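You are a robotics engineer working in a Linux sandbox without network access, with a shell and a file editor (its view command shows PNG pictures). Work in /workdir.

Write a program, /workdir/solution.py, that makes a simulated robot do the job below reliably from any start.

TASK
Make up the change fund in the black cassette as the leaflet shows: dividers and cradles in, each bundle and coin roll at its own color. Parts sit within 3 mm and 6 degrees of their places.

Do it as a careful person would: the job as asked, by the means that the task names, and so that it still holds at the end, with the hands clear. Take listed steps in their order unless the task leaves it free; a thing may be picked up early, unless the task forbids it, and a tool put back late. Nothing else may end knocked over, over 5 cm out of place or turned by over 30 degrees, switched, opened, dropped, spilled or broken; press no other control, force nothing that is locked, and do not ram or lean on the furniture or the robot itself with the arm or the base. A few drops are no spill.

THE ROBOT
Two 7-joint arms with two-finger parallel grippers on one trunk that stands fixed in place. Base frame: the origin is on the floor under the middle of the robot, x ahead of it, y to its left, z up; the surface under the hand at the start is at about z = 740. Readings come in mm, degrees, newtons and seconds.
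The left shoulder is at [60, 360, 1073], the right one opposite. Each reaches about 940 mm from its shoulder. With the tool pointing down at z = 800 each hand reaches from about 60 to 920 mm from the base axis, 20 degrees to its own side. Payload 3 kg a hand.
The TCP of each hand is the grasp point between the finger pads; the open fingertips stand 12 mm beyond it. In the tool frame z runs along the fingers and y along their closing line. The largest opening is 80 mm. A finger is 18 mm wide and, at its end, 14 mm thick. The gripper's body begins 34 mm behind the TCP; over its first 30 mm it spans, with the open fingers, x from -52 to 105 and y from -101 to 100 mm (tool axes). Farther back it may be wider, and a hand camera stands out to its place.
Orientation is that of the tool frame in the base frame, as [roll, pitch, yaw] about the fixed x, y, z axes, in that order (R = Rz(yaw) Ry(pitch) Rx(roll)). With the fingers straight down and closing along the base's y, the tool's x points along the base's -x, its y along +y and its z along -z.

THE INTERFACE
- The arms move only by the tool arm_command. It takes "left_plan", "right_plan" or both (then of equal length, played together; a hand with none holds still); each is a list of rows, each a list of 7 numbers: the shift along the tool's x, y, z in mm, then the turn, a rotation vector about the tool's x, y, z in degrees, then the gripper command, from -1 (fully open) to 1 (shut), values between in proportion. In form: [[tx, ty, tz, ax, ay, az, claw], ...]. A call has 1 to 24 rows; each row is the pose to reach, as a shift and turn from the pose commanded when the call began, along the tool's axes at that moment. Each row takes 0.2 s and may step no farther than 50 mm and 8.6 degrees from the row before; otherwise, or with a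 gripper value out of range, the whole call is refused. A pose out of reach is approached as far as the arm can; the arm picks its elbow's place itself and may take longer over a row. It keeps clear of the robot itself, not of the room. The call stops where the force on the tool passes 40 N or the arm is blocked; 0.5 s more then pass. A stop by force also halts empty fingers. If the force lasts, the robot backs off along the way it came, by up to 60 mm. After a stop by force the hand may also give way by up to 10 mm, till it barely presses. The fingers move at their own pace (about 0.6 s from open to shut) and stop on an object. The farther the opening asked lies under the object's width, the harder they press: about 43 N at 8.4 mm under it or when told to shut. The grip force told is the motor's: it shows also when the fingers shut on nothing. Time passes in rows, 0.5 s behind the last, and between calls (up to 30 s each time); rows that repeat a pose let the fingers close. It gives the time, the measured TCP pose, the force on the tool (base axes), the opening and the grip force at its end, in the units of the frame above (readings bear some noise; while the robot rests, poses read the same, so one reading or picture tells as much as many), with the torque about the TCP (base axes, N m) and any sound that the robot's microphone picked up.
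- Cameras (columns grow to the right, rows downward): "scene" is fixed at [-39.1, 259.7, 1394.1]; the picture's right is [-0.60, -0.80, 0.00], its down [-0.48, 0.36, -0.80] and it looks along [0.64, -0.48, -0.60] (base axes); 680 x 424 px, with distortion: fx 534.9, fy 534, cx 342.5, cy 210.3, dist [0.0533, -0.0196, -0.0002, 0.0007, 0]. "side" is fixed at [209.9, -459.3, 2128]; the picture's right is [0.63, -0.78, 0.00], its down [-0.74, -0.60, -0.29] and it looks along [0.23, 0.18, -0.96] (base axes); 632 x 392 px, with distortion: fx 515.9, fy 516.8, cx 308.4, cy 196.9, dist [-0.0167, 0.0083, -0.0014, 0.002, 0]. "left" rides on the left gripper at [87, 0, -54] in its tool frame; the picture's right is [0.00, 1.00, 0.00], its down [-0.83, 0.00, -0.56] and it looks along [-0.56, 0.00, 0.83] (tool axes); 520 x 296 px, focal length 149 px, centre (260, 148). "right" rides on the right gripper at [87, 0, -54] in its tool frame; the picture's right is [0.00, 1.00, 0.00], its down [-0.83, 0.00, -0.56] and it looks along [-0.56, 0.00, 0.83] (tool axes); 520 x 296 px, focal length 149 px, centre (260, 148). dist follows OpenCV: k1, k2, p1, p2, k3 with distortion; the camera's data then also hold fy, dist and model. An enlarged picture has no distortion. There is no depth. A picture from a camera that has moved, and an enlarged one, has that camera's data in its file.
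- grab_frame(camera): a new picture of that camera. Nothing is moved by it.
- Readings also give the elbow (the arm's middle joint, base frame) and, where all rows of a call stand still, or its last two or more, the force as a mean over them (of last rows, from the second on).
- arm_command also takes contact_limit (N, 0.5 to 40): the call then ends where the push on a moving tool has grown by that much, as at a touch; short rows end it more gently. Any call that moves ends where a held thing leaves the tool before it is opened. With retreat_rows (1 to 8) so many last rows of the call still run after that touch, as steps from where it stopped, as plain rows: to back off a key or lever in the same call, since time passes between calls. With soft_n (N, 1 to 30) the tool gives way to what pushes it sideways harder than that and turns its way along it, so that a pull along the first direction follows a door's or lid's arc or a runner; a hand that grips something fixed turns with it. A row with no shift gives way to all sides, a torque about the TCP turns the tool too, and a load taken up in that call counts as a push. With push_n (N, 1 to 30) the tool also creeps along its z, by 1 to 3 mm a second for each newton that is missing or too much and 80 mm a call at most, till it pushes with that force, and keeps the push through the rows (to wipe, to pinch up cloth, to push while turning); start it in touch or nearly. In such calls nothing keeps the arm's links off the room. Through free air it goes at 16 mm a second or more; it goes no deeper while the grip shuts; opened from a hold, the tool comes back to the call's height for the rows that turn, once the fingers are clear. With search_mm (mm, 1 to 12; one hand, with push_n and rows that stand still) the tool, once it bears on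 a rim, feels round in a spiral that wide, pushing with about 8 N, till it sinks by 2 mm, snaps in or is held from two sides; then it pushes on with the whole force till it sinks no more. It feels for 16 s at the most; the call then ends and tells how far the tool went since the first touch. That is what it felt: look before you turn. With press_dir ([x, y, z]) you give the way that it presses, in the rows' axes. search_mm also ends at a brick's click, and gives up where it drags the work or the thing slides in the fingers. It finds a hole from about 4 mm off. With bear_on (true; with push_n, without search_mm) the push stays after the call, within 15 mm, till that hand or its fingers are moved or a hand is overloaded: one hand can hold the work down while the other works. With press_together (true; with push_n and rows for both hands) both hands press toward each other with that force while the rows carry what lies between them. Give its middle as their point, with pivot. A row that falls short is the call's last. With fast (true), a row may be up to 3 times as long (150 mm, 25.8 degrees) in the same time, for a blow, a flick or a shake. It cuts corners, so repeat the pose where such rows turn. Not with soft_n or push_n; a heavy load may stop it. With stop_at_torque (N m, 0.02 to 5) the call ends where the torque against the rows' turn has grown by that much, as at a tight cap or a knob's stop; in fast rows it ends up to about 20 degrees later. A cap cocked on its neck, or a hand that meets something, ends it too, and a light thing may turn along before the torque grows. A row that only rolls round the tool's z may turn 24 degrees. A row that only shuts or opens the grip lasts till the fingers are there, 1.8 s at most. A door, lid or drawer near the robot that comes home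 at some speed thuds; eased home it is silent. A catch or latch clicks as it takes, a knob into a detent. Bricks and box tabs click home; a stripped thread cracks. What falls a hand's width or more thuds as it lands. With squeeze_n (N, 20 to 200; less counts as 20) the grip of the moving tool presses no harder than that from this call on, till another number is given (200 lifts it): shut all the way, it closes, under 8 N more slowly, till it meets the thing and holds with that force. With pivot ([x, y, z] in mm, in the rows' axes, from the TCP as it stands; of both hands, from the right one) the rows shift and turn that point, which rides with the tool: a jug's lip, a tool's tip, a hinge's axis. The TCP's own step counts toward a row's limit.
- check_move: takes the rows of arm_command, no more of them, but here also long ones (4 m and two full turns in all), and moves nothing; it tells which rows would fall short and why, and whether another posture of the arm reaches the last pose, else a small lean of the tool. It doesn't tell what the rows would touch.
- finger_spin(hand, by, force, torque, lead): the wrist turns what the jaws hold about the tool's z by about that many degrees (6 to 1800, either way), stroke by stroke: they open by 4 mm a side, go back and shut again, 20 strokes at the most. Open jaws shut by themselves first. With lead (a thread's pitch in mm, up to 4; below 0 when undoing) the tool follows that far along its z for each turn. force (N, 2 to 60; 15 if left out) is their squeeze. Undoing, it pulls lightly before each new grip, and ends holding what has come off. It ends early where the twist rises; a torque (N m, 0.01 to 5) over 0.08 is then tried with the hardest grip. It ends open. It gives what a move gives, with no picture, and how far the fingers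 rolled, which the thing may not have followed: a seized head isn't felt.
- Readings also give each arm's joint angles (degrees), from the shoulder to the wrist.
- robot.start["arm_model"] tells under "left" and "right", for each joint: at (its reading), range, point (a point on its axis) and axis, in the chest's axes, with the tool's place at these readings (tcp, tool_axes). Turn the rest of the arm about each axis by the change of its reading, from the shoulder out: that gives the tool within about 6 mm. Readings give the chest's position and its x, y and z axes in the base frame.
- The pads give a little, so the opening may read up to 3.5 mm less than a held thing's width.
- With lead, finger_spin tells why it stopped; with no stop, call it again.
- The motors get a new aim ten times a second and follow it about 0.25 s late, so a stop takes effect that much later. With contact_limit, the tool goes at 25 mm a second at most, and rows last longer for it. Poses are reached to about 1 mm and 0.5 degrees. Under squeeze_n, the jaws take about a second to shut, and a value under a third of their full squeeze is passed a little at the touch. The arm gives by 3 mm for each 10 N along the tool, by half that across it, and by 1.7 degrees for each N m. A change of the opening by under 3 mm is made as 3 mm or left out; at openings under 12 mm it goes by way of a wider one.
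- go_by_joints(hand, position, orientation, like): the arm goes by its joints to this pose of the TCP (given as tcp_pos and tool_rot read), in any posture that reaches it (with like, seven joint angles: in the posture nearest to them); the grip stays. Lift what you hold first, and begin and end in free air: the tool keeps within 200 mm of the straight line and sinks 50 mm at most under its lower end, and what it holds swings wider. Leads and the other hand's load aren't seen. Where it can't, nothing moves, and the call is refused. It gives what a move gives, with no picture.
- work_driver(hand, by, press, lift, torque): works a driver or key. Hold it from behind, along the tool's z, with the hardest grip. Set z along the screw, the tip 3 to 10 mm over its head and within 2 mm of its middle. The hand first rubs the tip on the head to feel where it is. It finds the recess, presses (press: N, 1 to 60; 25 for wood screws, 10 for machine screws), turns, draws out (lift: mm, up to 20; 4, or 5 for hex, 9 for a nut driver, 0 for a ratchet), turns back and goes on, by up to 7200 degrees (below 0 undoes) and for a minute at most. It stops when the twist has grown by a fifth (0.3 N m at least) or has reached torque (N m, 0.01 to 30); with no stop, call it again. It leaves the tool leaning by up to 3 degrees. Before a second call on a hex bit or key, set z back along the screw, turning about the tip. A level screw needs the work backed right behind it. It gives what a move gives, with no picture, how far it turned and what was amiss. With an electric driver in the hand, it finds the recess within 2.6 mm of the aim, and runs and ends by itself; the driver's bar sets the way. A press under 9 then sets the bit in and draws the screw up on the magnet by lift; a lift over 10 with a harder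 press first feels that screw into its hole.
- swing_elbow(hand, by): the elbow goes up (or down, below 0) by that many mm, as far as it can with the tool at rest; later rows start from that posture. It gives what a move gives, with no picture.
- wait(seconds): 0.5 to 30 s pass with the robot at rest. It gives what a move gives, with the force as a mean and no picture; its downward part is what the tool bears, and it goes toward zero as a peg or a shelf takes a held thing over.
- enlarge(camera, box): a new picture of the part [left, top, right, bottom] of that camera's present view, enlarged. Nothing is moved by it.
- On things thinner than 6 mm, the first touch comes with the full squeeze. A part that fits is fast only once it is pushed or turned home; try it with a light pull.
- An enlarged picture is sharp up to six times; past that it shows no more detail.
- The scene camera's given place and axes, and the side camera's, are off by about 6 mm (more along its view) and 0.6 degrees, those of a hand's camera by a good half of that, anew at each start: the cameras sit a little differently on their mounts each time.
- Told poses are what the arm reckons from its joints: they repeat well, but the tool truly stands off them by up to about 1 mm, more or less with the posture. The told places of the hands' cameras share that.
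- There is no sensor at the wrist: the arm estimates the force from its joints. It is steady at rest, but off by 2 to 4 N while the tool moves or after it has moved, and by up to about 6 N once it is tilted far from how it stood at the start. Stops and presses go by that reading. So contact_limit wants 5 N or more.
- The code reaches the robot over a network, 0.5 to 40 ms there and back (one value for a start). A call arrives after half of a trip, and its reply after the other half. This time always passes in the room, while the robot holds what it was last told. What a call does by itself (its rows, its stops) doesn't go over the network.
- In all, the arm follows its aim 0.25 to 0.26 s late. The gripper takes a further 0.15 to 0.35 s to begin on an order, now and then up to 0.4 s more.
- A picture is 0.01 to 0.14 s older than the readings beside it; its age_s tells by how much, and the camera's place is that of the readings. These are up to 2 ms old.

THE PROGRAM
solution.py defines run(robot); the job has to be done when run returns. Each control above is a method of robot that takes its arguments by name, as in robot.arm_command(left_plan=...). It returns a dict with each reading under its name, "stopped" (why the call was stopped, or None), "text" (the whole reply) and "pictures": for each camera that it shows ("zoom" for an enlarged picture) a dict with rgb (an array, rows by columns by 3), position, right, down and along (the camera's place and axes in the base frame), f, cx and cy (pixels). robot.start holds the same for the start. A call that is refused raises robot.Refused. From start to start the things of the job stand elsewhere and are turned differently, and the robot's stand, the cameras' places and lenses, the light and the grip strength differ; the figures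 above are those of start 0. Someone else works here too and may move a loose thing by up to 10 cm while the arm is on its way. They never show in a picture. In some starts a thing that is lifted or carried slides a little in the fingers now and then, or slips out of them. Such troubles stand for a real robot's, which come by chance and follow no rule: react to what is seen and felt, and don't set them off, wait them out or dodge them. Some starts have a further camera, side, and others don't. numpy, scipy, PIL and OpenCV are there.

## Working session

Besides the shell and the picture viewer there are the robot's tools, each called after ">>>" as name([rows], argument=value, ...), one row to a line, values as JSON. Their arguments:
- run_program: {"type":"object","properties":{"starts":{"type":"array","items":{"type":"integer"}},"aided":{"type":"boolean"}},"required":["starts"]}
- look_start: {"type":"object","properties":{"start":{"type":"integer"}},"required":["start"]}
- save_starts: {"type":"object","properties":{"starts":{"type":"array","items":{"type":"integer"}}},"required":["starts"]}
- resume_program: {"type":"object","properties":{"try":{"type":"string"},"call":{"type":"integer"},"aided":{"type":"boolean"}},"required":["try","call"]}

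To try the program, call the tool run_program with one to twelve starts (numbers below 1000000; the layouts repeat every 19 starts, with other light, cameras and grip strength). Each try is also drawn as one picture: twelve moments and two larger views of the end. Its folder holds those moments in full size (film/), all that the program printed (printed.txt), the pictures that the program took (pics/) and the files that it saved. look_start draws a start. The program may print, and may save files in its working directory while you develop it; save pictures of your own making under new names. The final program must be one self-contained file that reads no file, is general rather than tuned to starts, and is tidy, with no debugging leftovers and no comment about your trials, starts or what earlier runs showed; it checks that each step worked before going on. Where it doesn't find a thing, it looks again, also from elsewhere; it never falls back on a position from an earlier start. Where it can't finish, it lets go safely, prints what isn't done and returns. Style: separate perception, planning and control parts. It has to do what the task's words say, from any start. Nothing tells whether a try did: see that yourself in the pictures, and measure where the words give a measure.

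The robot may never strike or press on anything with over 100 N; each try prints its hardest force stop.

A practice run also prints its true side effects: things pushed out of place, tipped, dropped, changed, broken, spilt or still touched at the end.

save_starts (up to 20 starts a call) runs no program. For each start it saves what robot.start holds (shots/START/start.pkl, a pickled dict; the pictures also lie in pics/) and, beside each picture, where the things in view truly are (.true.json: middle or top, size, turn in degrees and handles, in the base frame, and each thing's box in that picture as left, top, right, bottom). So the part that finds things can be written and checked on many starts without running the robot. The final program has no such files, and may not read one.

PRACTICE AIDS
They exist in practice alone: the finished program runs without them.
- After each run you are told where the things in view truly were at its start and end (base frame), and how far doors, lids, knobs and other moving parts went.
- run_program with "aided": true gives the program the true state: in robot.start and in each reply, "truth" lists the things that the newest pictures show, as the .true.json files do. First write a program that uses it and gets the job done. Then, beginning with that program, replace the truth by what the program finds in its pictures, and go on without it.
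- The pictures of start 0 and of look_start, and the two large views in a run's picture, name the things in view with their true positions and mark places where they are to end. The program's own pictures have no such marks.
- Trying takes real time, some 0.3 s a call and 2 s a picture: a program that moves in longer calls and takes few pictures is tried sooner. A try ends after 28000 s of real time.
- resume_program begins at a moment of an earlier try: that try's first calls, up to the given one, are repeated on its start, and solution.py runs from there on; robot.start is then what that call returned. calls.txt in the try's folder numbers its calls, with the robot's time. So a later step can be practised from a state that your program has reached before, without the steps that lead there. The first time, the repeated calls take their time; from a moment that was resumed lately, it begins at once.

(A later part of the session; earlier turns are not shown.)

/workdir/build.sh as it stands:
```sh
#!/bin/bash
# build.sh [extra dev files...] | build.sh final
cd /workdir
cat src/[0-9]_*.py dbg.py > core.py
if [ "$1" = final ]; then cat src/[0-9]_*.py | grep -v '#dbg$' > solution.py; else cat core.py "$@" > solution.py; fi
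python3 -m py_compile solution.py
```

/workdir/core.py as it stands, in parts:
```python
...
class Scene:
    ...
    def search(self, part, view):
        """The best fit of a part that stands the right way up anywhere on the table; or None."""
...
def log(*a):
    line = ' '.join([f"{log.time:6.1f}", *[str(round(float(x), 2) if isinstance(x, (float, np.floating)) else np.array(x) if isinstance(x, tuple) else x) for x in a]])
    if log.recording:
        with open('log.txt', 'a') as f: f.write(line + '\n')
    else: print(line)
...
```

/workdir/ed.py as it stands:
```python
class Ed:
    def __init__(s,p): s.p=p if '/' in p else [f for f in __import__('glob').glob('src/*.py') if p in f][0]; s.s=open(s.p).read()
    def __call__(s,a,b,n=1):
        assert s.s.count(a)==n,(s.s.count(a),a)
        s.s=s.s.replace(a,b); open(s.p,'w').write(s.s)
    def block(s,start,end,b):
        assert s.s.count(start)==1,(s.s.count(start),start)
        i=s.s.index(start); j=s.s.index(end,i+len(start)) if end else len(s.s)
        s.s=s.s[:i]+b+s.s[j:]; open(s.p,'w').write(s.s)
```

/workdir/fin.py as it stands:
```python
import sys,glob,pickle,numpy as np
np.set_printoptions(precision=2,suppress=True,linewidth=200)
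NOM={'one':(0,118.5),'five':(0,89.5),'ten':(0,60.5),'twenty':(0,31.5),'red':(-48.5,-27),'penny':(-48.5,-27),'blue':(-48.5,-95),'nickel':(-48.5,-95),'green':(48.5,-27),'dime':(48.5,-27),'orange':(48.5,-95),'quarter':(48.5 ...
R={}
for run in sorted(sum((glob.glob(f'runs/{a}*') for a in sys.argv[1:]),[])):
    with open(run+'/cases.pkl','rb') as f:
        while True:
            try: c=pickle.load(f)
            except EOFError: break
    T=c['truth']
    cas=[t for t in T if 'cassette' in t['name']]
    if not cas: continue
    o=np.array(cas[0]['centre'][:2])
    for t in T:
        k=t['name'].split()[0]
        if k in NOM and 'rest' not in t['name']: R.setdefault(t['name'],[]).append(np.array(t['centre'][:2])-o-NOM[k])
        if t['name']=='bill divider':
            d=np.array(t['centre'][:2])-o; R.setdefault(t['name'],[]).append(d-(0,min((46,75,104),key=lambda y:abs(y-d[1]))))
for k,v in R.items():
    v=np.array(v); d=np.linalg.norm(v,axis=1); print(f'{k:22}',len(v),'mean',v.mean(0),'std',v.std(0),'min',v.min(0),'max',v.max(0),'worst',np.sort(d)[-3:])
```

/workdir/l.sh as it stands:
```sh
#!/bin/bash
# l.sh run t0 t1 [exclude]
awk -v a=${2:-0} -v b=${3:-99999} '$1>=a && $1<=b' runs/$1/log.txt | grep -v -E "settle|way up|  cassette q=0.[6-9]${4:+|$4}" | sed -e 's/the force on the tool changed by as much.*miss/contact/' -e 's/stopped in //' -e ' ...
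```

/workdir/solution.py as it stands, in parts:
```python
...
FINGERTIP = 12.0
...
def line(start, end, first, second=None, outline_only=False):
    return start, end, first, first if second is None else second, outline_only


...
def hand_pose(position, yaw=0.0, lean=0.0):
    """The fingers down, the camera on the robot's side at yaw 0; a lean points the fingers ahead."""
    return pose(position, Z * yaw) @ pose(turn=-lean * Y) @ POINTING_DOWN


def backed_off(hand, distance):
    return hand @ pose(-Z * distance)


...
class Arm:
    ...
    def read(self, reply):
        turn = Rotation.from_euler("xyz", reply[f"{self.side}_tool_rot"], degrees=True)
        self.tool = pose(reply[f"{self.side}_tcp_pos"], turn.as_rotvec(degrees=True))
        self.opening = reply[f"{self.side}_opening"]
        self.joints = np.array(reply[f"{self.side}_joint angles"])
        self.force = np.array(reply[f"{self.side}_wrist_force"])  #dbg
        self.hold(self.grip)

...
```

>>> run_program(starts=[4751,4752,4754,4755,4757,4758,4760,4763], aided=true)

```text
start 4751: the program ran to its end; ended at 854 s after 600 calls; force stops 0; side effects: none; picture: runs/025_start4751/film.png
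truly, at the start (base frame, mm): bill divider middle [526.0, 157.0, 767.0], turned -7.0 degrees; bill divider middle [530.0, 195.0, 767.0], turned -7.0 degrees; bill divider middle [535.0, 232.0, 767.0], turned -7.0 degrees; one dollar bundle middle [545.0, 308.0, 778.0], turned -7.0 degrees; five dollar bundle middle [554.0, 383.0, 778.0], turned -7.0 degrees; ten dollar bundle middle [540.0, 270.0, 778.0], turned -7.0 degrees; twenty dollar bundle middle [549.0, 345.0, 778.0], turned -7.0 degrees; red coin cradle middle [629.0, -309.0, 753.0], turned -77.0 degrees; penny roll middle [760.0, -312.0, 755.0], turned -97.0 degrees; blue coin cradle middle [627.0, -225.0, 753.0], turned -76.0 degrees; nickel roll middle [746.0, -415.0, 756.0], turned -97.0 degrees; green coin cradle middle [544.0, -438.0, 753.0], turned -49.0 degrees; dime roll middle [767.0, -261.0, 754.0], turned -97.0 degrees; orange coin cradle middle [464.0, -231.0, 753.0], turned 129.0 degrees; quarter roll middle [753.0, -362.0, 757.0], turned -97.0 degrees; bill rack middle [540.0, 270.0, 750.0], turned -7.0 degrees
truly, at the end (base frame, mm): bill divider middle [625.0, 74.0, 770.0], turned 0.0 degrees; bill divider middle [625.0, 45.0, 770.0], turned 0.0 degrees; bill divider middle [625.0, 17.0, 770.0], turned 0.0 degrees; one dollar bundle middle [624.0, 89.0, 781.0], turned -180.0 degrees; five dollar bundle middle [625.0, 60.0, 781.0], turned 0.0 degrees; ten dollar bundle middle [625.0, 31.0, 781.0], turned 0.0 degrees; twenty dollar bundle middle [625.0, 2.0, 781.0], turned 0.0 degrees; red coin cradle middle [577.0, -57.0, 765.0], turned -90.0 degrees; penny roll middle [578.0, -56.0, 776.0], turned -90.0 degrees; blue coin cradle middle [577.0, -125.0, 765.0], turned 90.0 degrees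; nickel roll middle [578.0, -125.0, 777.0], turned -90.0 degrees; green coin cradle middle [674.0, -56.0, 765.0], turned -90.0 degrees; dime roll middle [674.0, -56.0, 775.0], turned -90.0 degrees; orange coin cradle middle [674.0, -125.0, 765.0], turned 90.0 degrees; quarter roll middle [673.0, -125.0, 778.0], turned -90.0 degrees; bill rack middle [540.0, 270.0, 750.0], turned -7.0 degrees
The orange cradle: test drop.
The blue cradle: test drop.
The red cradle: test drop.
The red cradle: it slipped out of the fingers.
The blue bundle: test drop.
The change fund is made up.

start 4752: the program ran to its end; ended at 848 s after 621 calls; force stops 0; side effects: none; picture: runs/025_start4752/film.png
truly, at the start (base frame, mm): bill divider middle [561.0, 120.0, 767.0], turned -10.0 degrees; bill divider middle [568.0, 158.0, 767.0], turned -10.0 degrees; bill divider middle [574.0, 195.0, 767.0], turned -10.0 degrees; one dollar bundle middle [587.0, 270.0, 778.0], turned -10.0 degrees; five dollar bundle middle [600.0, 345.0, 778.0], turned -10.0 degrees; ten dollar bundle middle [581.0, 233.0, 778.0], turned -10.0 degrees; twenty dollar bundle middle [594.0, 308.0, 778.0], turned -10.0 degrees; red coin cradle middle [587.0, -437.0, 753.0], turned -69.0 degrees; penny roll middle [742.0, -359.0, 755.0], turned -96.0 degrees; blue coin cradle middle [574.0, -268.0, 753.0], turned -97.0 degrees; nickel roll middle [731.0, -462.0, 756.0], turned -96.0 degrees; green coin cradle middle [473.0, -580.0, 753.0], turned -126.0 degrees; dime roll middle [747.0, -308.0, 754.0], turned -96.0 degrees; orange coin cradle middle [615.0, -336.0, 753.0], turned -80.0 degrees; quarter roll middle [736.0, -410.0, 757.0], turned -96.0 degrees; bill rack middle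 [581.0, 233.0, 750.0], turned -10.0 degrees
truly, at the end (base frame, mm): bill divider middle [675.0, 25.0, 770.0], turned 0.0 degrees; bill divider middle [675.0, -5.0, 770.0], turned 0.0 degrees; bill divider middle [674.0, -34.0, 770.0], turned 0.0 degrees; one dollar bundle middle [675.0, 39.0, 781.0], turned 0.0 degrees; five dollar bundle middle [675.0, 10.0, 781.0], turned 0.0 degrees; ten dollar bundle middle [675.0, -19.0, 781.0], turned 0.0 degrees; twenty dollar bundle middle [674.0, -48.0, 781.0], turned 0.0 degrees; red coin cradle middle [627.0, -107.0, 765.0], turned -90.0 degrees; penny roll middle [627.0, -106.0, 776.0], turned -90.0 degrees; blue coin cradle middle [627.0, -175.0, 765.0], turned -90.0 degrees; nickel roll middle [628.0, -174.0, 777.0], turned -90.0 degrees; green coin cradle middle [723.0, -107.0, 765.0], turned -90.0 degrees; dime roll middle [723.0, -106.0, 775.0], turned 90.0 degrees; orange coin cradle middle [723.0, -175.0, 765.0], turned -90.0 degrees; quarter roll middle [723.0, -174.0, 778.0], turned -90.0 degrees; bill rack middle [581.0, 233.0, 750.0], turned -10.0 degrees
The divider: test drop.
The divider: test drop.
The red cradle: test drop.
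The red cradle: it is not where it was seen.
The green roll: test drop.
The yellow bundle: test drop.
The change fund is made up.

start 4754: the program ran to its end; ended at 1284 s after 842 calls; force stops 0; side effects: none; picture: runs/025_start4754/film.png
truly, at the start (base frame, mm): bill divider middle [671.0, 152.0, 767.0], turned -28.0 degrees; bill divider middle [688.0, 186.0, 767.0], turned -28.0 degrees; bill divider middle [706.0, 219.0, 767.0], turned -28.0 degrees; one dollar bundle middle [742.0, 286.0, 778.0], turned -28.0 degrees; five dollar bundle middle [777.0, 354.0, 778.0], turned -28.0 degrees; ten dollar bundle middle [724.0, 253.0, 778.0], turned -28.0 degrees; twenty dollar bundle middle [760.0, 320.0, 778.0], turned -28.0 degrees; red coin cradle middle [577.0, -455.0, 753.0], turned -93.0 degrees; penny roll middle [770.0, -388.0, 755.0], turned -103.0 degrees; blue coin cradle middle [441.0, -249.0, 753.0], turned 141.0 degrees; nickel roll middle [746.0, -489.0, 756.0], turned -103.0 degrees; green coin cradle middle [577.0, -573.0, 753.0], turned -123.0 degrees; dime roll middle [782.0, -338.0, 754.0], turned -103.0 degrees; orange coin cradle middle [586.0, -318.0, 753.0], turned -92.0 degrees; quarter roll middle [758.0, -437.0, 757.0], turned -103.0 degrees; bill rack middle [724.0, 253.0, 750.0], turned -28.0 degrees
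truly, at the end (base frame, mm): bill divider middle [676.0, 24.0, 770.0], turned 0.0 degrees; bill divider middle [675.0, -34.0, 770.0], turned 0.0 degrees; bill divider middle [675.0, -5.0, 770.0], turned 0.0 degrees; one dollar bundle middle [675.0, 39.0, 781.0], turned 180.0 degrees; five dollar bundle middle [674.0, 11.0, 781.0], turned 0.0 degrees; ten dollar bundle middle [674.0, -19.0, 781.0], turned 0.0 degrees; twenty dollar bundle middle [674.0, -48.0, 781.0], turned 0.0 degrees; red coin cradle middle [627.0, -107.0, 765.0], turned -90.0 degrees; penny roll middle [627.0, -107.0, 776.0], turned -90.0 degrees; blue coin cradle middle [627.0, -175.0, 765.0], turned 90.0 degrees; nickel roll middle [627.0, -174.0, 777.0], turned -90.0 degrees; green coin cradle middle [723.0, -107.0, 765.0], turned 90.0 degrees; dime roll middle [723.0, -106.0, 775.0], turned -90.0 degrees; orange coin cradle middle [723.0, -175.0, 765.0], turned -90.0 degrees; quarter roll middle [722.0, -176.0, 778.0], turned -90.0 degrees; coin roll rest middle [764.0, -413.0, 744.0], turned -103.0 degrees
The divider: test drop.
The divider: test drop.
The green cradle: test drop.
The blue roll: test drop.
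The blue roll: it cannot be put in as it is held.
The blue bundle: test drop.
The red bundle: test drop.
The yellow bundle: test drop.
The purple bundle: test drop.
The change fund is made up.

start 4755: the program ran to its end; ended at 686 s after 521 calls; force stops 0; side effects: none; picture: runs/025_start4755/film.png
truly, at the start (base frame, mm): bill divider middle [709.0, -4.0, 767.0], turned 13.0 degrees; bill divider middle [700.0, 33.0, 767.0], turned 13.0 degrees; bill divider middle [692.0, 70.0, 767.0], turned 13.0 degrees; one dollar bundle middle [674.0, 144.0, 778.0], turned 13.0 degrees; five dollar bundle middle [657.0, 218.0, 778.0], turned 13.0 degrees; ten dollar bundle middle [683.0, 107.0, 778.0], turned 13.0 degrees; twenty dollar bundle middle [665.0, 181.0, 778.0], turned 13.0 degrees; red coin cradle middle [520.0, -603.0, 753.0], turned -98.0 degrees; penny roll middle [740.0, -525.0, 755.0], turned -83.0 degrees; blue coin cradle middle [432.0, -296.0, 753.0], turned -106.0 degrees; nickel roll middle [753.0, -628.0, 756.0], turned -83.0 degrees; green coin cradle middle [548.0, -737.0, 753.0], turned 113.0 degrees; dime roll middle [734.0, -474.0, 754.0], turned -83.0 degrees; orange coin cradle middle [589.0, -524.0, 753.0], turned -92.0 degrees; quarter roll middle [747.0, -576.0, 757.0], turned -83.0 degrees; change fund cassette middle [625.0, -230.0, 761.0], turned -90.0 degrees
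truly, at the end (base frame, mm): bill divider middle [626.0, -155.0, 770.0], turned 0.0 degrees; bill divider middle [625.0, -183.0, 770.0], turned 0.0 degrees; bill divider middle [625.0, -126.0, 770.0], turned 0.0 degrees; one dollar bundle middle [625.0, -111.0, 781.0], turned 0.0 degrees; five dollar bundle middle [624.0, -140.0, 781.0], turned 0.0 degrees; ten dollar bundle middle [624.0, -169.0, 781.0], turned 0.0 degrees; twenty dollar bundle middle [625.0, -198.0, 781.0], turned 0.0 degrees; red coin cradle middle [577.0, -256.0, 765.0], turned -90.0 degrees; penny roll middle [577.0, -256.0, 776.0], turned -90.0 degrees; blue coin cradle middle [577.0, -325.0, 765.0], turned -90.0 degrees; nickel roll middle [577.0, -325.0, 777.0], turned -90.0 degrees; green coin cradle middle [674.0, -256.0, 765.0], turned 90.0 degrees; dime roll middle [673.0, -255.0, 775.0], turned -90.0 degrees; orange coin cradle middle [674.0, -324.0, 765.0], turned -90.0 degrees; quarter roll middle [673.0, -325.0, 778.0], turned -90.0 degrees; coin roll rest middle [744.0, -551.0, 744.0], turned -83.0 degrees
The divider: test drop.
The orange cradle: test drop.
The blue bundle: test drop.
The red bundle: test drop.
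The change fund is made up.

start 4757: the program ran to its end; ended at 915 s after 636 calls; force stops 0; side effects: none; picture: runs/025_start4757/film.png
truly, at the start (base frame, mm): bill divider middle [664.0, 62.0, 767.0], turned -3.0 degrees; bill divider middle [666.0, 100.0, 767.0], turned -3.0 degrees; bill divider middle [668.0, 138.0, 767.0], turned -3.0 degrees; one dollar bundle middle [672.0, 214.0, 778.0], turned -3.0 degrees; five dollar bundle middle [676.0, 290.0, 778.0], turned -3.0 degrees; ten dollar bundle middle [670.0, 176.0, 778.0], turned -3.0 degrees; twenty dollar bundle middle [674.0, 252.0, 778.0], turned -3.0 degrees; red coin cradle middle [549.0, -463.0, 753.0], turned -99.0 degrees; penny roll middle [743.0, -419.0, 755.0], turned -82.0 degrees; blue coin cradle middle [561.0, -334.0, 753.0], turned -98.0 degrees; nickel roll middle [758.0, -522.0, 756.0], turned -82.0 degrees; green coin cradle middle [590.0, -581.0, 753.0], turned -61.0 degrees; dime roll middle [735.0, -368.0, 754.0], turned -82.0 degrees; orange coin cradle middle [620.0, -398.0, 753.0], turned -91.0 degrees; quarter roll middle [750.0, -470.0, 757.0], turned -82.0 degrees; bill rack middle [670.0, 176.0, 750.0], turned -3.0 degrees
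truly, at the end (base frame, mm): bill divider middle [675.0, -55.0, 770.0], turned 0.0 degrees; bill divider middle [676.0, -26.0, 770.0], turned 0.0 degrees; bill divider middle [675.0, -83.0, 770.0], turned 0.0 degrees; one dollar bundle middle [675.0, -11.0, 781.0], turned 0.0 degrees; five dollar bundle middle [674.0, -41.0, 781.0], turned 180.0 degrees; ten dollar bundle middle [675.0, -69.0, 781.0], turned 0.0 degrees; twenty dollar bundle middle [675.0, -98.0, 781.0], turned 0.0 degrees; red coin cradle middle [627.0, -157.0, 765.0], turned -90.0 degrees; penny roll middle [627.0, -157.0, 776.0], turned -90.0 degrees; blue coin cradle middle [627.0, -225.0, 765.0], turned -90.0 degrees; nickel roll middle [627.0, -224.0, 777.0], turned -90.0 degrees; green coin cradle middle [724.0, -156.0, 765.0], turned -90.0 degrees; dime roll middle [723.0, -155.0, 775.0], turned -90.0 degrees; orange coin cradle middle [723.0, -224.0, 765.0], turned -90.0 degrees; quarter roll middle [723.0, -224.0, 778.0], turned -90.0 degrees; coin roll rest middle [747.0, -446.0, 744.0], turned -82.0 degrees
The orange cradle: test drop.
The blue bundle: test drop.
The red bundle: test drop.
The yellow bundle: test drop.
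The purple bundle: test drop.
The change fund is made up.

start 4758: the program ran to its end; ended at 1001 s after 680 calls; force stops 0; side effects: none; picture: runs/025_start4758/film.png
truly, at the start (base frame, mm): bill divider middle [611.0, -3.0, 767.0], turned 4.0 degrees; bill divider middle [609.0, 35.0, 767.0], turned 4.0 degrees; bill divider middle [606.0, 73.0, 767.0], turned 4.0 degrees; one dollar bundle middle [601.0, 149.0, 778.0], turned 4.0 degrees; five dollar bundle middle [596.0, 225.0, 778.0], turned 4.0 degrees; ten dollar bundle middle [604.0, 111.0, 778.0], turned 4.0 degrees; twenty dollar bundle middle [599.0, 187.0, 778.0], turned 4.0 degrees; red coin cradle middle [591.0, -565.0, 753.0], turned 126.0 degrees; penny roll middle [818.0, -471.0, 755.0], turned -84.0 degrees; blue coin cradle middle [535.0, -294.0, 753.0], turned -62.0 degrees; nickel roll middle [829.0, -574.0, 756.0], turned -84.0 degrees; green coin cradle middle [625.0, -683.0, 753.0], turned -148.0 degrees; dime roll middle [813.0, -420.0, 754.0], turned -84.0 degrees; orange coin cradle middle [668.0, -411.0, 753.0], turned -163.0 degrees; quarter roll middle [824.0, -522.0, 757.0], turned -84.0 degrees; bill rack middle [604.0, 111.0, 750.0], turned 4.0 degrees
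truly, at the end (base frame, mm): bill divider middle [725.0, -105.0, 770.0], turned 0.0 degrees; bill divider middle [726.0, -76.0, 770.0], turned 0.0 degrees; bill divider middle [725.0, -133.0, 770.0], turned -180.0 degrees; one dollar bundle middle [724.0, -61.0, 781.0], turned 0.0 degrees; five dollar bundle middle [726.0, -90.0, 781.0], turned 0.0 degrees; ten dollar bundle middle [725.0, -122.0, 781.0], turned 0.0 degrees; twenty dollar bundle middle [724.0, -148.0, 781.0], turned 0.0 degrees; red coin cradle middle [677.0, -207.0, 765.0], turned 90.0 degrees; penny roll middle [677.0, -207.0, 776.0], turned -90.0 degrees; blue coin cradle middle [676.0, -275.0, 765.0], turned -90.0 degrees; nickel roll middle [677.0, -275.0, 777.0], turned 90.0 degrees; green coin cradle middle [774.0, -206.0, 765.0], turned -90.0 degrees; dime roll middle [774.0, -205.0, 775.0], turned -90.0 degrees; orange coin cradle middle [774.0, -275.0, 765.0], turned -90.0 degrees; quarter roll middle [773.0, -274.0, 778.0], turned -90.0 degrees
The divider: test drop.
The divider: test drop.
The divider: test drop.
The blue roll: test drop.
The purple bundle: test drop.
The purple bundle: the fingers missed it.
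The change fund is made up.

start 4760: the program ran to its end; ended at 1156 s after 801 calls; force stops 0; side effects: none; picture: runs/025_start4760/film.png
truly, at the start (base frame, mm): bill divider middle [609.0, 128.0, 767.0], turned 9.0 degrees; bill divider middle [603.0, 166.0, 767.0], turned 9.0 degrees; bill divider middle [597.0, 203.0, 767.0], turned 9.0 degrees; one dollar bundle middle [586.0, 279.0, 778.0], turned 9.0 degrees; five dollar bundle middle [574.0, 354.0, 778.0], turned 9.0 degrees; ten dollar bundle middle [591.0, 241.0, 778.0], turned 9.0 degrees; twenty dollar bundle middle [580.0, 316.0, 778.0], turned 9.0 degrees; red coin cradle middle [661.0, -496.0, 753.0], turned -116.0 degrees; penny roll middle [789.0, -316.0, 755.0], turned -90.0 degrees; blue coin cradle middle [623.0, -292.0, 753.0], turned -98.0 degrees; nickel roll middle [789.0, -419.0, 756.0], turned -90.0 degrees; green coin cradle middle [531.0, -441.0, 753.0], turned 138.0 degrees; dime roll middle [789.0, -264.0, 754.0], turned -90.0 degrees; orange coin cradle middle [645.0, -414.0, 753.0], turned -77.0 degrees; quarter roll middle [789.0, -367.0, 757.0], turned -90.0 degrees; bill rack middle [591.0, 241.0, 750.0], turned 9.0 degrees
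truly, at the end (base frame, mm): bill divider middle [675.0, -5.0, 770.0], turned 0.0 degrees; bill divider middle [675.0, 24.0, 770.0], turned 0.0 degrees; bill divider middle [675.0, -33.0, 770.0], turned 0.0 degrees; one dollar bundle middle [674.0, 39.0, 781.0], turned 0.0 degrees; five dollar bundle middle [675.0, 9.0, 781.0], turned 0.0 degrees; ten dollar bundle middle [674.0, -19.0, 781.0], turned 0.0 degrees; twenty dollar bundle middle [674.0, -48.0, 781.0], turned 0.0 degrees; red coin cradle middle [626.0, -106.0, 765.0], turned -90.0 degrees; penny roll middle [627.0, -106.0, 776.0], turned -90.0 degrees; blue coin cradle middle [627.0, -175.0, 765.0], turned -90.0 degrees; nickel roll middle [627.0, -174.0, 777.0], turned -90.0 degrees; green coin cradle middle [724.0, -106.0, 765.0], turned 90.0 degrees; dime roll middle [723.0, -106.0, 775.0], turned -90.0 degrees; orange coin cradle middle [724.0, -174.0, 765.0], turned -90.0 degrees; quarter roll middle [724.0, -174.0, 778.0], turned -90.0 degrees; bill rack middle [591.0, 241.0, 750.0], turned 9.0 degrees
The divider: test drop.
The divider: the fingers missed it.
The divider: the fingers missed it.
The divider: test drop.
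The divider: test drop.
The green cradle: test drop.
The red cradle: it is not where it was seen.
The orange roll: test drop.
The blue bundle: test drop.
The red bundle: test drop.
The change fund is made up.

start 4763: the program ran to its end; ended at 1061 s after 731 calls; force stops 0; side effects: none; picture: runs/025_start4763/film.png
truly, at the start (base frame, mm): bill divider middle [589.0, 123.0, 767.0], turned -11.0 degrees; bill divider middle [666.0, 74.0, 762.0], turned 0.0 degrees; bill divider middle [603.0, 198.0, 767.0], turned -11.0 degrees; one dollar bundle middle [617.0, 273.0, 778.0], turned -11.0 degrees; five dollar bundle middle [632.0, 347.0, 778.0], turned -11.0 degrees; ten dollar bundle middle [610.0, 235.0, 778.0], turned -11.0 degrees; twenty dollar bundle middle [624.0, 310.0, 778.0], turned -11.0 degrees; red coin cradle middle [426.0, -321.0, 753.0], turned -154.0 degrees; penny roll middle [799.0, -350.0, 755.0], turned -94.0 degrees; blue coin cradle middle [497.0, -220.0, 753.0], turned 107.0 degrees; nickel roll middle [792.0, -453.0, 756.0], turned -94.0 degrees; green coin cradle middle [610.0, -476.0, 753.0], turned 143.0 degrees; dime roll middle [802.0, -298.0, 754.0], turned -94.0 degrees; orange coin cradle middle [543.0, -311.0, 753.0], turned -59.0 degrees; quarter roll middle [796.0, -401.0, 757.0], turned -94.0 degrees; change fund cassette middle [675.0, -80.0, 761.0], turned -90.0 degrees
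truly, at the end (base frame, mm): bill divider middle [675.0, -5.0, 770.0], turned 0.0 degrees; bill divider middle [675.0, -34.0, 770.0], turned -180.0 degrees; bill divider middle [675.0, 24.0, 770.0], turned 0.0 degrees; one dollar bundle middle [674.0, 39.0, 781.0], turned 0.0 degrees; five dollar bundle middle [674.0, 10.0, 781.0], turned 0.0 degrees; ten dollar bundle middle [675.0, -19.0, 781.0], turned 0.0 degrees; twenty dollar bundle middle [675.0, -48.0, 781.0], turned 0.0 degrees; red coin cradle middle [626.0, -107.0, 765.0], turned -90.0 degrees; penny roll middle [627.0, -107.0, 776.0], turned -90.0 degrees; blue coin cradle middle [627.0, -175.0, 765.0], turned 90.0 degrees; nickel roll middle [628.0, -175.0, 777.0], turned -90.0 degrees; green coin cradle middle [724.0, -106.0, 765.0], turned 90.0 degrees; dime roll middle [723.0, -107.0, 775.0], turned -90.0 degrees; orange coin cradle middle [724.0, -175.0, 765.0], turned -90.0 degrees; quarter roll middle [723.0, -175.0, 778.0], turned -90.0 degrees; bill rack middle [610.0, 235.0, 750.0], turned -11.0 degrees
The divider: the fingers missed it.
The divider: it slipped out of the fingers.
The green cradle: it slipped out of the fingers.
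The blue cradle: it slipped out of the fingers.
The orange roll: test drop.
The green roll: test drop.
The red bundle: test drop.
The yellow bundle: test drop.
The change fund is made up.
```

```bash
cd /workdir && python3 fin.py 025 | cut -c1-170; python3 odd.py 025_start4763 | grep -v "way up" | cut -c1-140 | head -24; grep -E "==|sunk|result|FINAL|in hand" runs/025_start4758/log.txt | tail -32 | cut -c1-130
```

```text
bill divider           24 mean [0.12 0.25] std [0.44 0.43] min [-1.  0.] max [1. 1.] worst [1. 1. 1.]
one dollar bundle      8 mean [-0.5  0.5] std [0.5 0. ] min [-1.   0.5] max [0.  0.5] worst [1.12 1.12 1.12]
five dollar bundle     8 mean [-0.38  0.38] std [0.7 0.6] min [-1.  -0.5] max [1.  1.5] worst [1.12 1.12 1.8 ]
ten dollar bundle      8 mean [-0.38  0.12] std [0.48 0.99] min [-1.  -2.5] max [0.  0.5] worst [1.12 1.12 2.5 ]
twenty dollar bundle   8 mean [-0.5  0.5] std [0.5 0. ] min [-1.   0.5] max [0.  0.5] worst [1.12 1.12 1.12]
red coin cradle        8 mean [0.25 0.25] std [0.43 0.43] min [-0.5  0. ] max [0.5 1. ] worst [0.5  1.12 1.12]
penny roll             8 mean [0.62 0.5 ] std [0.33 0.5 ] min [0.5 0. ] max [1.5 1. ] worst [1.12 1.12 1.8 ]
blue coin cradle       8 mean [0.38 0.  ] std [0.33 0.  ] min [-0.5  0. ] max [0.5 0. ] worst [0.5 0.5 0.5]
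nickel roll            8 mean [0.88 0.5 ] std [0.48 0.5 ] min [0.5 0. ] max [1.5 1. ] worst [1.5 1.5 1.8]
green coin cradle      8 mean [0.25 0.75] std [0.43 0.43] min [-0.5  0. ] max [0.5 1. ] worst [1.12 1.12 1.12]
dime roll              8 mean [-0.25  1.12] std [0.43 0.6 ] min [-0.5  0. ] max [0.5 2. ] worst [1.12 2.06 2.06]
orange coin cradle     8 mean [0.12 0.38] std [0.48 0.48] min [-0.5  0. ] max [0.5 1. ] worst [1.12 1.12 1.12]
quarter roll           8 mean [-0.5  0.5] std [0.5 0.5] min [-1.5  0. ] max [0.5 1. ] worst [1.12 1.12 1.5 ]
##### runs/025_start4763
   53.6 survey red cradle q=0.51 c=0.50 [794.5 -337.8 753.2 0.4 -0.1 -3.8] ERR [368.5 -16.8 0.2] yaw -30 tilt 0
   59.1 survey red cradle None
   68.7 survey divider q=0.90 c=0.86 [665.5 76. 766.7 -0.1 -0. -0.3] ERR [-0.5 2. 4.7] yaw -0 tilt 0
99.4 == divider
   115.1 in hand 0.88 [-0.2 -0.1 -1.9 -0.1 -1.5 0.1] ERR [-0. -0.9 2.7] yaw -0 tilt 1
   120.7 sunk [0.14 -0.11 3.19 -0.35 -0.21 0.09]
   126.1 result divider [2.91 0.42]
126.1 == divider
   130.0 track divider q=0.86 c=1.00 [0. -1.8 -1.7 -0.1 0. 0. ] ERR [-0.5 0.1 3. ] yaw -0 tilt 0
   135.0 SETBACK the fingers missed it
   148.6 explored divider q=0.81 c=0.91 [665.5 73.8 761.6 -0. 0.1 -0.3] ERR [-0.5 -0.2 -0.4] yaw -0 tilt 0
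   173.0 examined divider [665.8 74. 762.2 0.1 0. -0.3] ERR [-0.2 0. 0.2] yaw -0 tilt 0
   173.0 push [773.78 73.51 779.12] [655.78 74.1 779.12]
   212.0 explored divider q=0.85 c=0.87 [558.9 73.3 762. 0.1 -0. 180. ] ERR [-0.1 0.3 0. ] yaw -0 tilt 0
   236.3 examined divider [559. 73.4 761.8 -0. -0. 180. ] ERR [0. 0.4 -0.2] yaw -0 tilt 0
   247.9 stop: stopped in row 5 (left hand): the held thing left the tool; the commanded pose is now the measured one miss [-0.31 0.31 0.37 
   247.9 DROP divider [559.41 73.76 856.89]
   249.1 SETBACK it slipped out of the fingers
   262.3 explored divider q=0.95 c=1.00 [556.9 94.7 760.6 -68.4 -5.2 2.4] ERR [-0.1 -0.3 -0.4] yaw 0 tilt 68
   286.4 examined divider [556.8 94.7 760.7 -68.3 -5.3 2.4] ERR [-0.2 -0.3 -0.3] yaw 0 tilt 68
   286.4 pick left [-45. -12. 0.] [-0. 1. -0.] cost 2.97 opening 48.0
   308.3 handover [480. 0. 930. -0.08 68.87 -166.3 ] [20. -0. 21.] [-0. 0. -1.]
375.3 == green cradle
 690.0   sunk [ 0.17 -0.14  0.12 -0.03  0.41  0.13]
 695.4  result blue roll [0.04 0.49]
 695.4 == red roll
 710.6   in hand 0.98 [ 0.1 -0.1 -0.4  0.  -0.  -0.1] ERR [ 0.1 -0.8 -0.3] yaw -90 tilt 90
 713.9   sunk [ 0.44  0.13 -0.23  0.01  0.03  0.04]
 719.8  result red roll [0.85 0.48]
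 719.8 == blue bundle
 739.5   in hand 0.96 [-0.1  0.9  0.2  0.3  0.2 -0. ] ERR [ 0.4  1.3 -1.1] yaw 1 tilt 1
 746.6   sunk [ 0.37 -0.28  0.21  0.12  0.2  -0.05]
 752.2  result blue bundle [0.31 0.32]
 752.2 == red bundle
 769.1   in hand 0.96 [-0.3  0.5 -0.2  0.2  0.3 -0.3] ERR [ 0.3  1.6 -1.5] yaw 0 tilt 0
 775.1   sunk [ 0.53  0.14  0.31 -0.19 -0.01 -0.04]
 780.5  result red bundle [0.45 0.45]
 780.5 == yellow bundle
 796.9   in hand 0.96 [-0.5  0.3  0.5  0.3 -0.  -0.4] ERR [ 0.7  1.6 -1. ] yaw 0 tilt 1
 803.2   sunk [ 0.43 -0.52 -0.43  0.01 -0.3  -0.03]
 808.9  result yellow bundle [0.76 0.76]
 808.9 == purple bundle
 929.5   in hand 0.74 [-0.   1.4  0.4 -0.   0.4 -0.1] ERR [-0.1  1.4  0.9] yaw 0 tilt 129
 934.4   in hand 0.79 [-0.2  1.3 -1.2 -0.  -1.  -0.1] ERR [1.2 0.7 0.2] yaw -0 tilt 127
 958.4   in hand 0.94 [ 0.5  0.9  2.7  0.8 -0.8 -0.4] ERR [ 0.7  1.1 -0.8] yaw 1 tilt 179
 967.1   sunk [ 0.6  -0.23 -0.32  0.05 -0.02 -0.18]
 972.7  result purple bundle [0.32 0.26]
 990.8 FINAL orange roll [1.55 1.63]
 990.8 FINAL green roll [1.14 0.46]
 990.8 FINAL blue roll [0.88 0.35]
 990.8 FINAL red roll [0.75 0.36]
 990.8 FINAL blue bundle [0.85 0.11]
 990.8 FINAL red bundle [0.87 0.19]
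 990.8 FINAL yellow bundle [1.12 3.49]
 990.8 FINAL purple bundle [1.06 0.45]
```

```bash
cd /workdir && python3 - <<'E'
import glob,re,numpy as np
np.set_printoptions(precision=2,suppress=True,linewidth=200)
R={}
for f in glob.glob('runs/02[0-5]*/log.txt'):
    for l in open(f):
        m=re.search(r'(result|FINAL|RECHECK) (?:\w+ )?(divider|cradle|roll|bundle) \[(.*)\]',l)
        if m: R.setdefault((m.group(2),m.group(1)),[]).append(np.array(m.group(3).split(),float))
for k,v in sorted(R.items()):
    v=np.array(v); print(k,len(v),'dist',np.sort(v[:,0])[-7:],'ang',np.sort(v[:,1])[-7:])
E
./l.sh 025_start4763 99 127 posture; python3 odd.py 025_start4760 | grep -v "way up" | cut -c1-140 | head -24
```

```text
('bundle', 'FINAL') 138 dist [1.87 1.87 1.88 1.92 1.98 2.02 2.06] ang [1.67 2.27 2.32 2.38 2.46 2.86 3.49]
('bundle', 'RECHECK') 1 dist [2.25] ang [1.9]
('bundle', 'result') 139 dist [1.36 1.38 1.39 1.4  1.42 1.44 1.46] ang [0.43 0.43 0.45 0.47 0.48 0.49 0.76]
('cradle', 'result') 144 dist [0.71 0.73 0.75 0.78 0.79 0.82 0.88] ang [0.42 0.44 0.47 0.47 0.51 0.55 0.85]
('divider', 'result') 106 dist [2.2  2.27 2.54 2.66 2.83 2.91 2.96] ang [1.63 1.63 1.71 1.73 1.82 2.05 2.32]
('roll', 'FINAL') 144 dist [1.91 1.93 1.98 2.13 2.23 2.35 2.75] ang [1.48 1.51 1.51 1.52 1.63 1.99 3.23]
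('roll', 'result') 143 dist [1.84 1.89 1.9  1.92 2.09 2.2  2.48] ang [0.82 0.83 0.91 0.94 0.96 1.07 1.42]
 99.4 track divider q=0.89 c=1.00 e=261 [-0.9 -0.4 -0.4 -0.7 0.1 0.1] ERR [-0.8 -0.3 0.6] yaw 0 tilt 0
 99.4 result divider [1.28 0.61]
 99.4 == divider
 99.4 pick left [0. 0. 25.] [0. 0. -1.] cost 2.4 opening 15.0
 104.0 track divider q=0.99 c=1.00 e=341 [-0.4 -0.6 0.2 -0.3 0.1 -0.1] ERR [-0.2 -0.2 0.2] yaw 0 tilt 0
 107.5 opening 0.0 11.2 [0.7 -0.5 0.7]
 115.1 in hand 0.88 [-0.2 -0.1 -1.9 -0.1 -1.5 0.1] ERR [-0. -0.9 2.7] yaw -0 tilt 1
 120.7 stop: row 17 (left hand): contact [0.04 -0.11 -6.19 0.35 -0.21 -0.08] F [0.1 0.1 0.6] op 11.2
 120.7 sunk [0.14 -0.11 3.19 -0.35 -0.21 0.09]
 122.7 opening 15.0 15.1 [0.3 0.2 0. ]
 126.1 track divider q=0.89 c=1.00 e=263 [-0. 0.2 -0.1 0.5 -0.2 0.1] ERR [-0.1 -0.1 2.2] yaw 0 tilt 0
 126.1 result divider [2.91 0.42]
 126.1 == divider
 126.1 pick left [0. 0. 21.] [0. 0. -1.] cost 0.0 opening 15.0
##### runs/025_start4760
   52.4 survey green roll q=0.89 c=0.81 [784. -264.8 754.5 0. -0.1 -1.7] ERR [-5. -0.8 0.5] yaw 88 tilt 90
   63.0 survey divider q=0.67 c=1.00 [589.5 198. 767.2 -0.8 0.1 9.4] ERR [-7.5 -5. 0.2] yaw 0 tilt 0
63.0 == divider
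   77.2 DROP test divider [663.14 15.91 854.93]
   77.9 SETBACK test drop
   90.8 explored divider q=0.79 c=0.91 [636.5 69.6 761.9 0.1 -0.1 -176.6] ERR [0.5 -0.4 -0.1] yaw 0 tilt 0
   118.8 examined divider [636.3 69.8 761.9 0.1 0. -176.5] ERR [0.3 -0.2 -0.1] yaw 0 tilt 0
   118.8 pick left [64. -0. 27.99] [0.57 -0. -0.82] cost 13.9 opening 15.0
   130.6 SETBACK the fingers missed it
   145.1 explored divider q=0.75 c=0.97 [636.3 69.8 762. 0.1 0.1 -176.5] ERR [0.3 -0.2 0. ] yaw 0 tilt 0
   174.5 examined divider [636.2 69.8 762.2 0.2 0. -176.5] ERR [0.2 -0.2 0.2] yaw 1 tilt 0
   174.5 pick left [64. -0. 27.99] [0.57 -0. -0.82] cost 13.9 opening 15.0
   187.0 SETBACK the fingers missed it
   201.6 explored divider q=0.75 c=0.97 [636.4 69.8 761.9 -0.3 -0. 3.5] ERR [0.4 -0.2 -0.1] yaw 0 tilt 0
   229.9 examined divider [636.1 69.8 762. -0.1 -0. 3.5] ERR [0.1 -0.2 -0. ] yaw 0 tilt 0
   229.9 push [743.91 76.4 778.99] [656.08 71.04 778.99]
   262.8 explored divider q=0.74 c=0.99 [559.4 65.1 762.3 -0.2 0.1 3.3] ERR [0.4 -0.9 0.3] yaw 0 tilt 0
   292.7 examined divider [559.3 65.1 762.1 -0.1 0.1 3.4] ERR [0.3 -0.9 0.1] yaw 0 tilt 0
   312.8 astray [-0.08 -0.17 -4.11 -0.15 -0.24 -0.03] F [-2.2 0.2 7.7]
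318.2 == divider
   329.8 DROP test divider [649.01 75.64 855.94]
   330.5 SETBACK test drop
   343.2 explored divider q=0.82 c=1.00 [615.2 140.8 781.7 -0. 0. 7. ] ERR [0.2 -0.2 -0.3] yaw 0 tilt 0
```

```bash
cd /workdir && python3 - <<'E'
import glob,re,numpy as np
for f in sorted(glob.glob('runs/02[0-5]*/log.txt')):
    L=open(f).readlines()
    for i,l in enumerate(L):
        m=re.search(r'(FINAL|RECHECK) (?:\w+ )?(bundle) \[(.*)\]',l)
        if m:
            v=np.array(m.group(3).split(),float)
            if v[1]>1.6 or v[0]>1.85: print(f[5:18],v,re.sub(' +',' ',L[i-1].strip())[:150])
E
```

```text
020_start3010 [1.86 2.86] 526.6 track red bundle q=0.94 s=0.94 c=1.00 e=472 [-0.4 1.7 1.3 2.9 -0.4 -0.1] ERR [0.1 2.4 0.8] yaw -0 tilt 0
020_start3010 [1.56 1.67] 526.6 track yellow bundle q=0.79 s=0.79 c=1.00 e=412 [-1. 1.1 1.1 1.8 0. -0. ] ERR [-0.5 1.2 0.6] yaw -0 tilt 0
020_start3014 [1.41 2.27] 490.8 track yellow bundle q=0.92 s=0.92 c=1.00 e=580 [-0.2 -1. 0. -2.2 0.2 0.1] ERR [ 0. -1.4 -0.9] yaw 0 tilt 0
020_start3015 [1.92 0.5 ] 655.6 track red bundle q=0.87 s=0.87 c=0.90 e=373 [-0.5 0.4 0.1 0.4 -0.2 0. ] ERR [ 0.3 0.1 -0.3] yaw 0 tilt 0
021_start3801 [2.06 2.32] 553.1 track yellow bundle q=0.83 s=0.83 c=0.98 e=541 [-0.5 1. 0.9 2. 0.1 -0. ] ERR [0.4 1.4 0.2] yaw -0 tilt 0
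021_start3818 [2.02 0.77] 471.4 track yellow bundle q=0.88 s=0.88 c=1.00 e=555 [-0.7 -0.3 0.4 -0.9 -0.1 0. ] ERR [-0.2 -0.5 0. ] yaw 0 tilt 0
021_start3818 [1.88 0.35] 471.4 track purple bundle q=0.77 s=0.77 c=1.00 e=377 [-0.6 0.1 0.3 -0.1 -0.1 0. ] ERR [-0.4 0.2 0. ] yaw 0 tilt 0
021_start4005 [1.98 0.46] 537.0 track blue bundle q=0.84 s=0.84 c=1.00 e=256 [-0.7 -0.2 2.1 0.4 -0.3 -0.1] ERR [0.4 1.4 1.5] yaw 0 tilt 0
021_start4005 [2.25 1.9 ] 537.0 track red bundle q=0.87 s=0.87 c=1.00 e=416 [-0.9 0.8 1.3 1.8 0.3 -0.1] ERR [-0.3 2.7 1.1] yaw 0 tilt 0
021_start4005 [1.87 0.52] 537.0 track purple bundle q=0.81 s=0.81 c=1.00 e=426 [-0.9 0.1 0.7 0.4 0.2 0.1] ERR [-0.7 1.9 0.3] yaw -0 tilt 0
022_start4189 [1.84 2.38] 813.9 track yellow bundle q=0.95 s=0.95 c=0.94 e=607 [-0.3 -1.3 0.2 -2.7 -0. 0.1] ERR [-1.1 -0.6 -0.9] yaw -0 tilt 0
025_start4755 [1.87 2.46] 677.7 track yellow bundle q=0.94 s=0.94 c=1.00 e=603 [-0.3 -1.5 0.1 -2.6 0.2 0.1] ERR [-0.4 -1.7 0.2] yaw 0 tilt 0
025_start4758 [1.12 3.49] 990.8 track yellow bundle q=0.77 s=0.77 c=0.96 e=466 [-0.5 -0.5 0.6 3.5 0.7 0.1] ERR [0.3 1.4 0.3] yaw 0 tilt 0
```

```bash
cd /workdir && python3 - <<'E'
from ed import Ed
r=Ed('models')
r('''                     line((16, side, floor), (end, side, floor), Z), line((end, 0, floor), (end, side, floor), Z)], X, Y)
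''','''                     line((16, side, floor), (end, side, floor), Z),
                     line((end, 0, floor), (end, side, floor), Z)], X, Y)
''')
r=Ed('planning')
r('"""How awkward it is for the arm to put the part in with this grip, and which way round; inf and None if it can\'t."""','"""How awkward it is to put the part in with this grip, and which way round; inf and None if the arm cannot."""')
r('''            start = backed_off(hand_pose(spot + Z * 9 * abs(np.sin(np.radians(lean))), lengthwise + yaw, lean), FINGERTIP)
''','''            tips = hand_pose(spot + Z * 9 * abs(np.sin(np.radians(lean))), lengthwise + yaw, lean)
            start = backed_off(tips, FINGERTIP)
''')
r('''    """Where shut fingertips may begin to move a part along the way, each with the idle way till they meet it."""''','''    """Where shut fingertips may begin to move a part along the way: behind it, with a gap to cross, or on its top."""''')
r('''        for (spot, idle), lean,''','''        for (spot, gap), lean,''')
r("(distance + idle))","(distance + gap))")
r("on_top=not idle","on_top=not gap")
r=Ed('job')
r('"""Pushes the part away from what hems it in; tells whether there is room for that."""','"""Pushes or drags the part away from what hems it in; tells whether there is room for that."""')
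E
./build.sh final && awk 'length>120 {print FILENAME": "FNR": "length}' solution.py; python3 - <<'E'
import ast,re,collections
s=open('/workdir/solution.py').read(); t=ast.parse(s)
uses=collections.Counter()
for n in ast.walk(t):
    if isinstance(n,ast.Name) and isinstance(n.ctx,ast.Load): uses[n.id]+=1
    if isinstance(n,ast.Attribute) and isinstance(n.ctx,ast.Load): uses[n.attr]+=1
    if isinstance(n,ast.keyword) and n.arg: uses['kw:'+n.arg]+=1
for n in ast.walk(t):
    if isinstance(n,(ast.FunctionDef,ast.ClassDef)) and not uses[n.name] and not n.name.startswith('__'): print('unused def',n.name)
    if isinstance(n,ast.Name) and isinstance(n.ctx,ast.Store) and not uses[n.id] and n.id!='_': print('unused name',n.id,n.lineno)
    if isinstance(n,ast.Attribute) and isinstance(n.ctx,ast.Store) and not uses[n.attr]: print('unused attr',n.attr,n.lineno)
    if isinstance(n,ast.FunctionDef):
        loads={m.id for m in ast.walk(n) if isinstance(m,ast.Name) and isinstance(m.ctx,ast.Load)}
        for a in n.args.args+n.args.kwonlyargs:
            if a.arg not in loads and a.arg not in('self','cls'): print('unused arg',n.name,a.arg)
        for m in ast.walk(n):
            if isinstance(m,ast.Name) and isinstance(m.ctx,ast.Store) and m.id not in loads and m.id!='_': print('unused local',n.name,m.id)
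    if isinstance(n,(ast.Import,ast.ImportFrom)):
        for a in n.names:
            if not uses[(a.asname or a.name).split('.')[0]]: print('unused import',a.name)
import builtins
defined={n.id for n in ast.walk(t) if isinstance(n,ast.Name) and isinstance(n.ctx,ast.Store)}|{n.name for n in ast.walk(t) if isinstance(n,(ast.FunctionDef,ast.ClassDef))}|{n.arg for n in ast.walk(t) if isinstance(n,ast.arg)}|{(a.asname or a.name) for n in ast.walk(t) if isinstance(n,(ast.Import,ast.ImportFrom)) for a in n.names}|set(dir(builtins))|{n.name for n in ast.walk(t) if isinstance(n,ast.ExceptHandler)}
print('undefined',{n.id for n in ast.walk(t) if isinstance(n,ast.Name)}-defined)
print(len(s.splitlines()),'lines'); print(re.findall(r'.*(?:open\(|dbg|log\b|record\(|truth|pickle).*',s))
E
grep -n "#" solution.py | grep -v "# ====\|# ---" | cut -c1-170
```

```text
unused def run
undefined set()
2210 lines
['        smooth = np.log(cv2.GaussianBlur(relative, (0, 0), 1.0))', '    return np.median(colors[np.abs(np.log(colors / typical)).max(1) < 0.25], 0)']
19:# Geometry
145:# Models of the things and of the hand
162:HOLDER_FLOOR = 5.0  # of the rack and of the rolls' tray
164:WRAPPER = 0.15  # by which a roll looks thicker than it feels
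167:FINGER_PROFILE = ((12.0, 14.4), (-5.5, 14.6), (-23.0, 25.5), (-34.0, 25.5))  # tool z, thickness
210:        self.look = color or ("grey" if kind in ("divider", "leaflet") else kind)  # the material that gives it away
437:    lost_at: np.ndarray = None  # where it was last, while its pose is not known
438:    misses: list = field(default_factory=list)  # poses of a hand in which it did not get hold of it
480:# Perception
485:NARROW, WIDE = (1.8, 1.2, 0.8, 0.6), (4, 2.5, 1.5, 1.0, 0.6)  # how far a fit looks for edges, round by round
486:FOUND, CLEAR, SURE, FLAWLESS = 0.55, 0.7, 0.8, 0.92  # qualities of a fit
488:LONGEST_PATCH = 240.0  # of one color, that parts can make
489:TOLERANCES = {"divider": 3.0, "cradle": 3.0, "roll": 3.0, "bundle": 2.2}  # only a bundle has play in its seat
659:    visible: np.ndarray   # indices into the shape's edges
662:    normals: np.ndarray   # in the picture
663:    outward: np.ndarray   # on the outline 1 or -1, as the normal points; elsewhere 0
757:    support: float    # the share of its edges that the pictures bear out
758:    evidence: float   # their number, against that of the others
868:        frame, halo = guess, 0.0  # the halo is how many pixels wider than it is the outline shows
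985:    slips = np.zeros((len(views), 3))  # where the arm stands off its readings, view by view
1061:        self.cassette_home = None  # its pose by many views; a hand's camera shows it a little off that
1136:        if fit is not None and fit.support >= FOUND:  # its white is no sure sign, as shadows fall on it
1233:        matcher = Matcher([view], part.shape, balanced=part.shape.kind != "roll")  # the fingers hide a roll's sides
1248:# Planning
1254:STRAY = 100.0      # how far a loose part may have been moved since it was seen
1255:AMPLE = 4.0        # more room than this around the fingers is no better
1256:BRUSH = 1.0        # by how much they may lack room, if there is no better way
1257:MAX_TILT = 36.0    # of a hand that takes something up
1258:DETOUR = 8.0       # what speaks against setting a part down on its way, counted like mm of room that are lacking
1268:    PLACING = [0, 1, 3, 4, 5]  # the joints that place the tool's axis while the elbow stays up
1366:        self.floor = TABLE_Z + HOLDER_FLOOR + max(unseen, default=0)  # a part that is not found may stand anywhere
1400:    side: str          # the arm that is asked first
1401:    depth: float       # how far the fingertips reach below its top, if it is that thick
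1402:    offsets: dict      # where along it the fingers may take it, with what speaks against each place
1403:    entry: float       # how deep it sinks into its seat
1404:    play: float        # how far off it may be as it enters
1407:LONG_OFFSETS = {0: 0, 20: 2, 45: 5, 64: 8}  # a long part that is held off its middle sags
1413:# The turns that bring each side of a part up; there are two ways to close the fingers on an end.
1420:    grip: np.ndarray     # the hand's pose in the part once it holds it
1421:    taking: np.ndarray   # the same before the fingers shut, which may right a leaning part
1422:    width: float         # between the shut fingers
1423:    span: float          # that the open fingers must clear
1436:        if side is not SIDES_UP[0]:  # an end is best, as it leaves the other hand room to take over
1528:            camera_away = arm.sign * grasp.grip[:3, 0] @ np.cross(Z, grasp.grip[:3, 2]) > 0  # as the hands will meet
1531:        for opening in np.arange(grasp.width, grasp.span, 16):  # nothing else may come between the fingers
1553:    frame: np.ndarray   # of the part as the hands meet
1554:    grasp: Grasp        # of the hand that takes over
1621:    on_top: bool  # the fingers drag the part by its top, for want of room behind it
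1671:# Control
1741:            drift = 0.0 if options else 0.2 if astray < 4 else 1.0  # in touch, the arm gives; in the open, it does not
1836:# The job
1839:# Where the left hand's camera goes, with the hand's yaw and lean; the right hand's are mirrored.
1841:# The same, counted from the cassette.
1846:# Where a part is offered to its seat, try after try: mm along it and across it.
1891:        with contextlib.suppress(Setback):  # a picture is of use from wherever the hand has got to
2174:            for part in 2 * list(group):  # one that was hemmed in may be free once the others are in
```

```bash
cd /workdir && python3 - <<'E'
from ed import Ed
r=Ed('perception')
r("# only a bundle has play in its seat","# a bundle has most play in its seat")
import numpy as np
g=np.random.default_rng(7); s=[int(19*g.integers(400,50000)+l) for l in g.permutation(19)]
print(s,[x%19 for x in s])
E
./build.sh final && cp solution.py solution_keep.py && md5sum solution.py
```

```text
[329527, 269985, 685623, 247782, 941007, 427026, 458216, 483081, 556586, 529214, 487696, 945761, 768745, 754622, 667543, 593955, 328968, 939597, 446986] [10, 14, 8, 3, 13, 1, 12, 6, 0, 7, 4, 17, 5, 18, 16, 15, 2, 9, 11]
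a8f37c15e1281ac51eabab7435edec3f  solution.py
```

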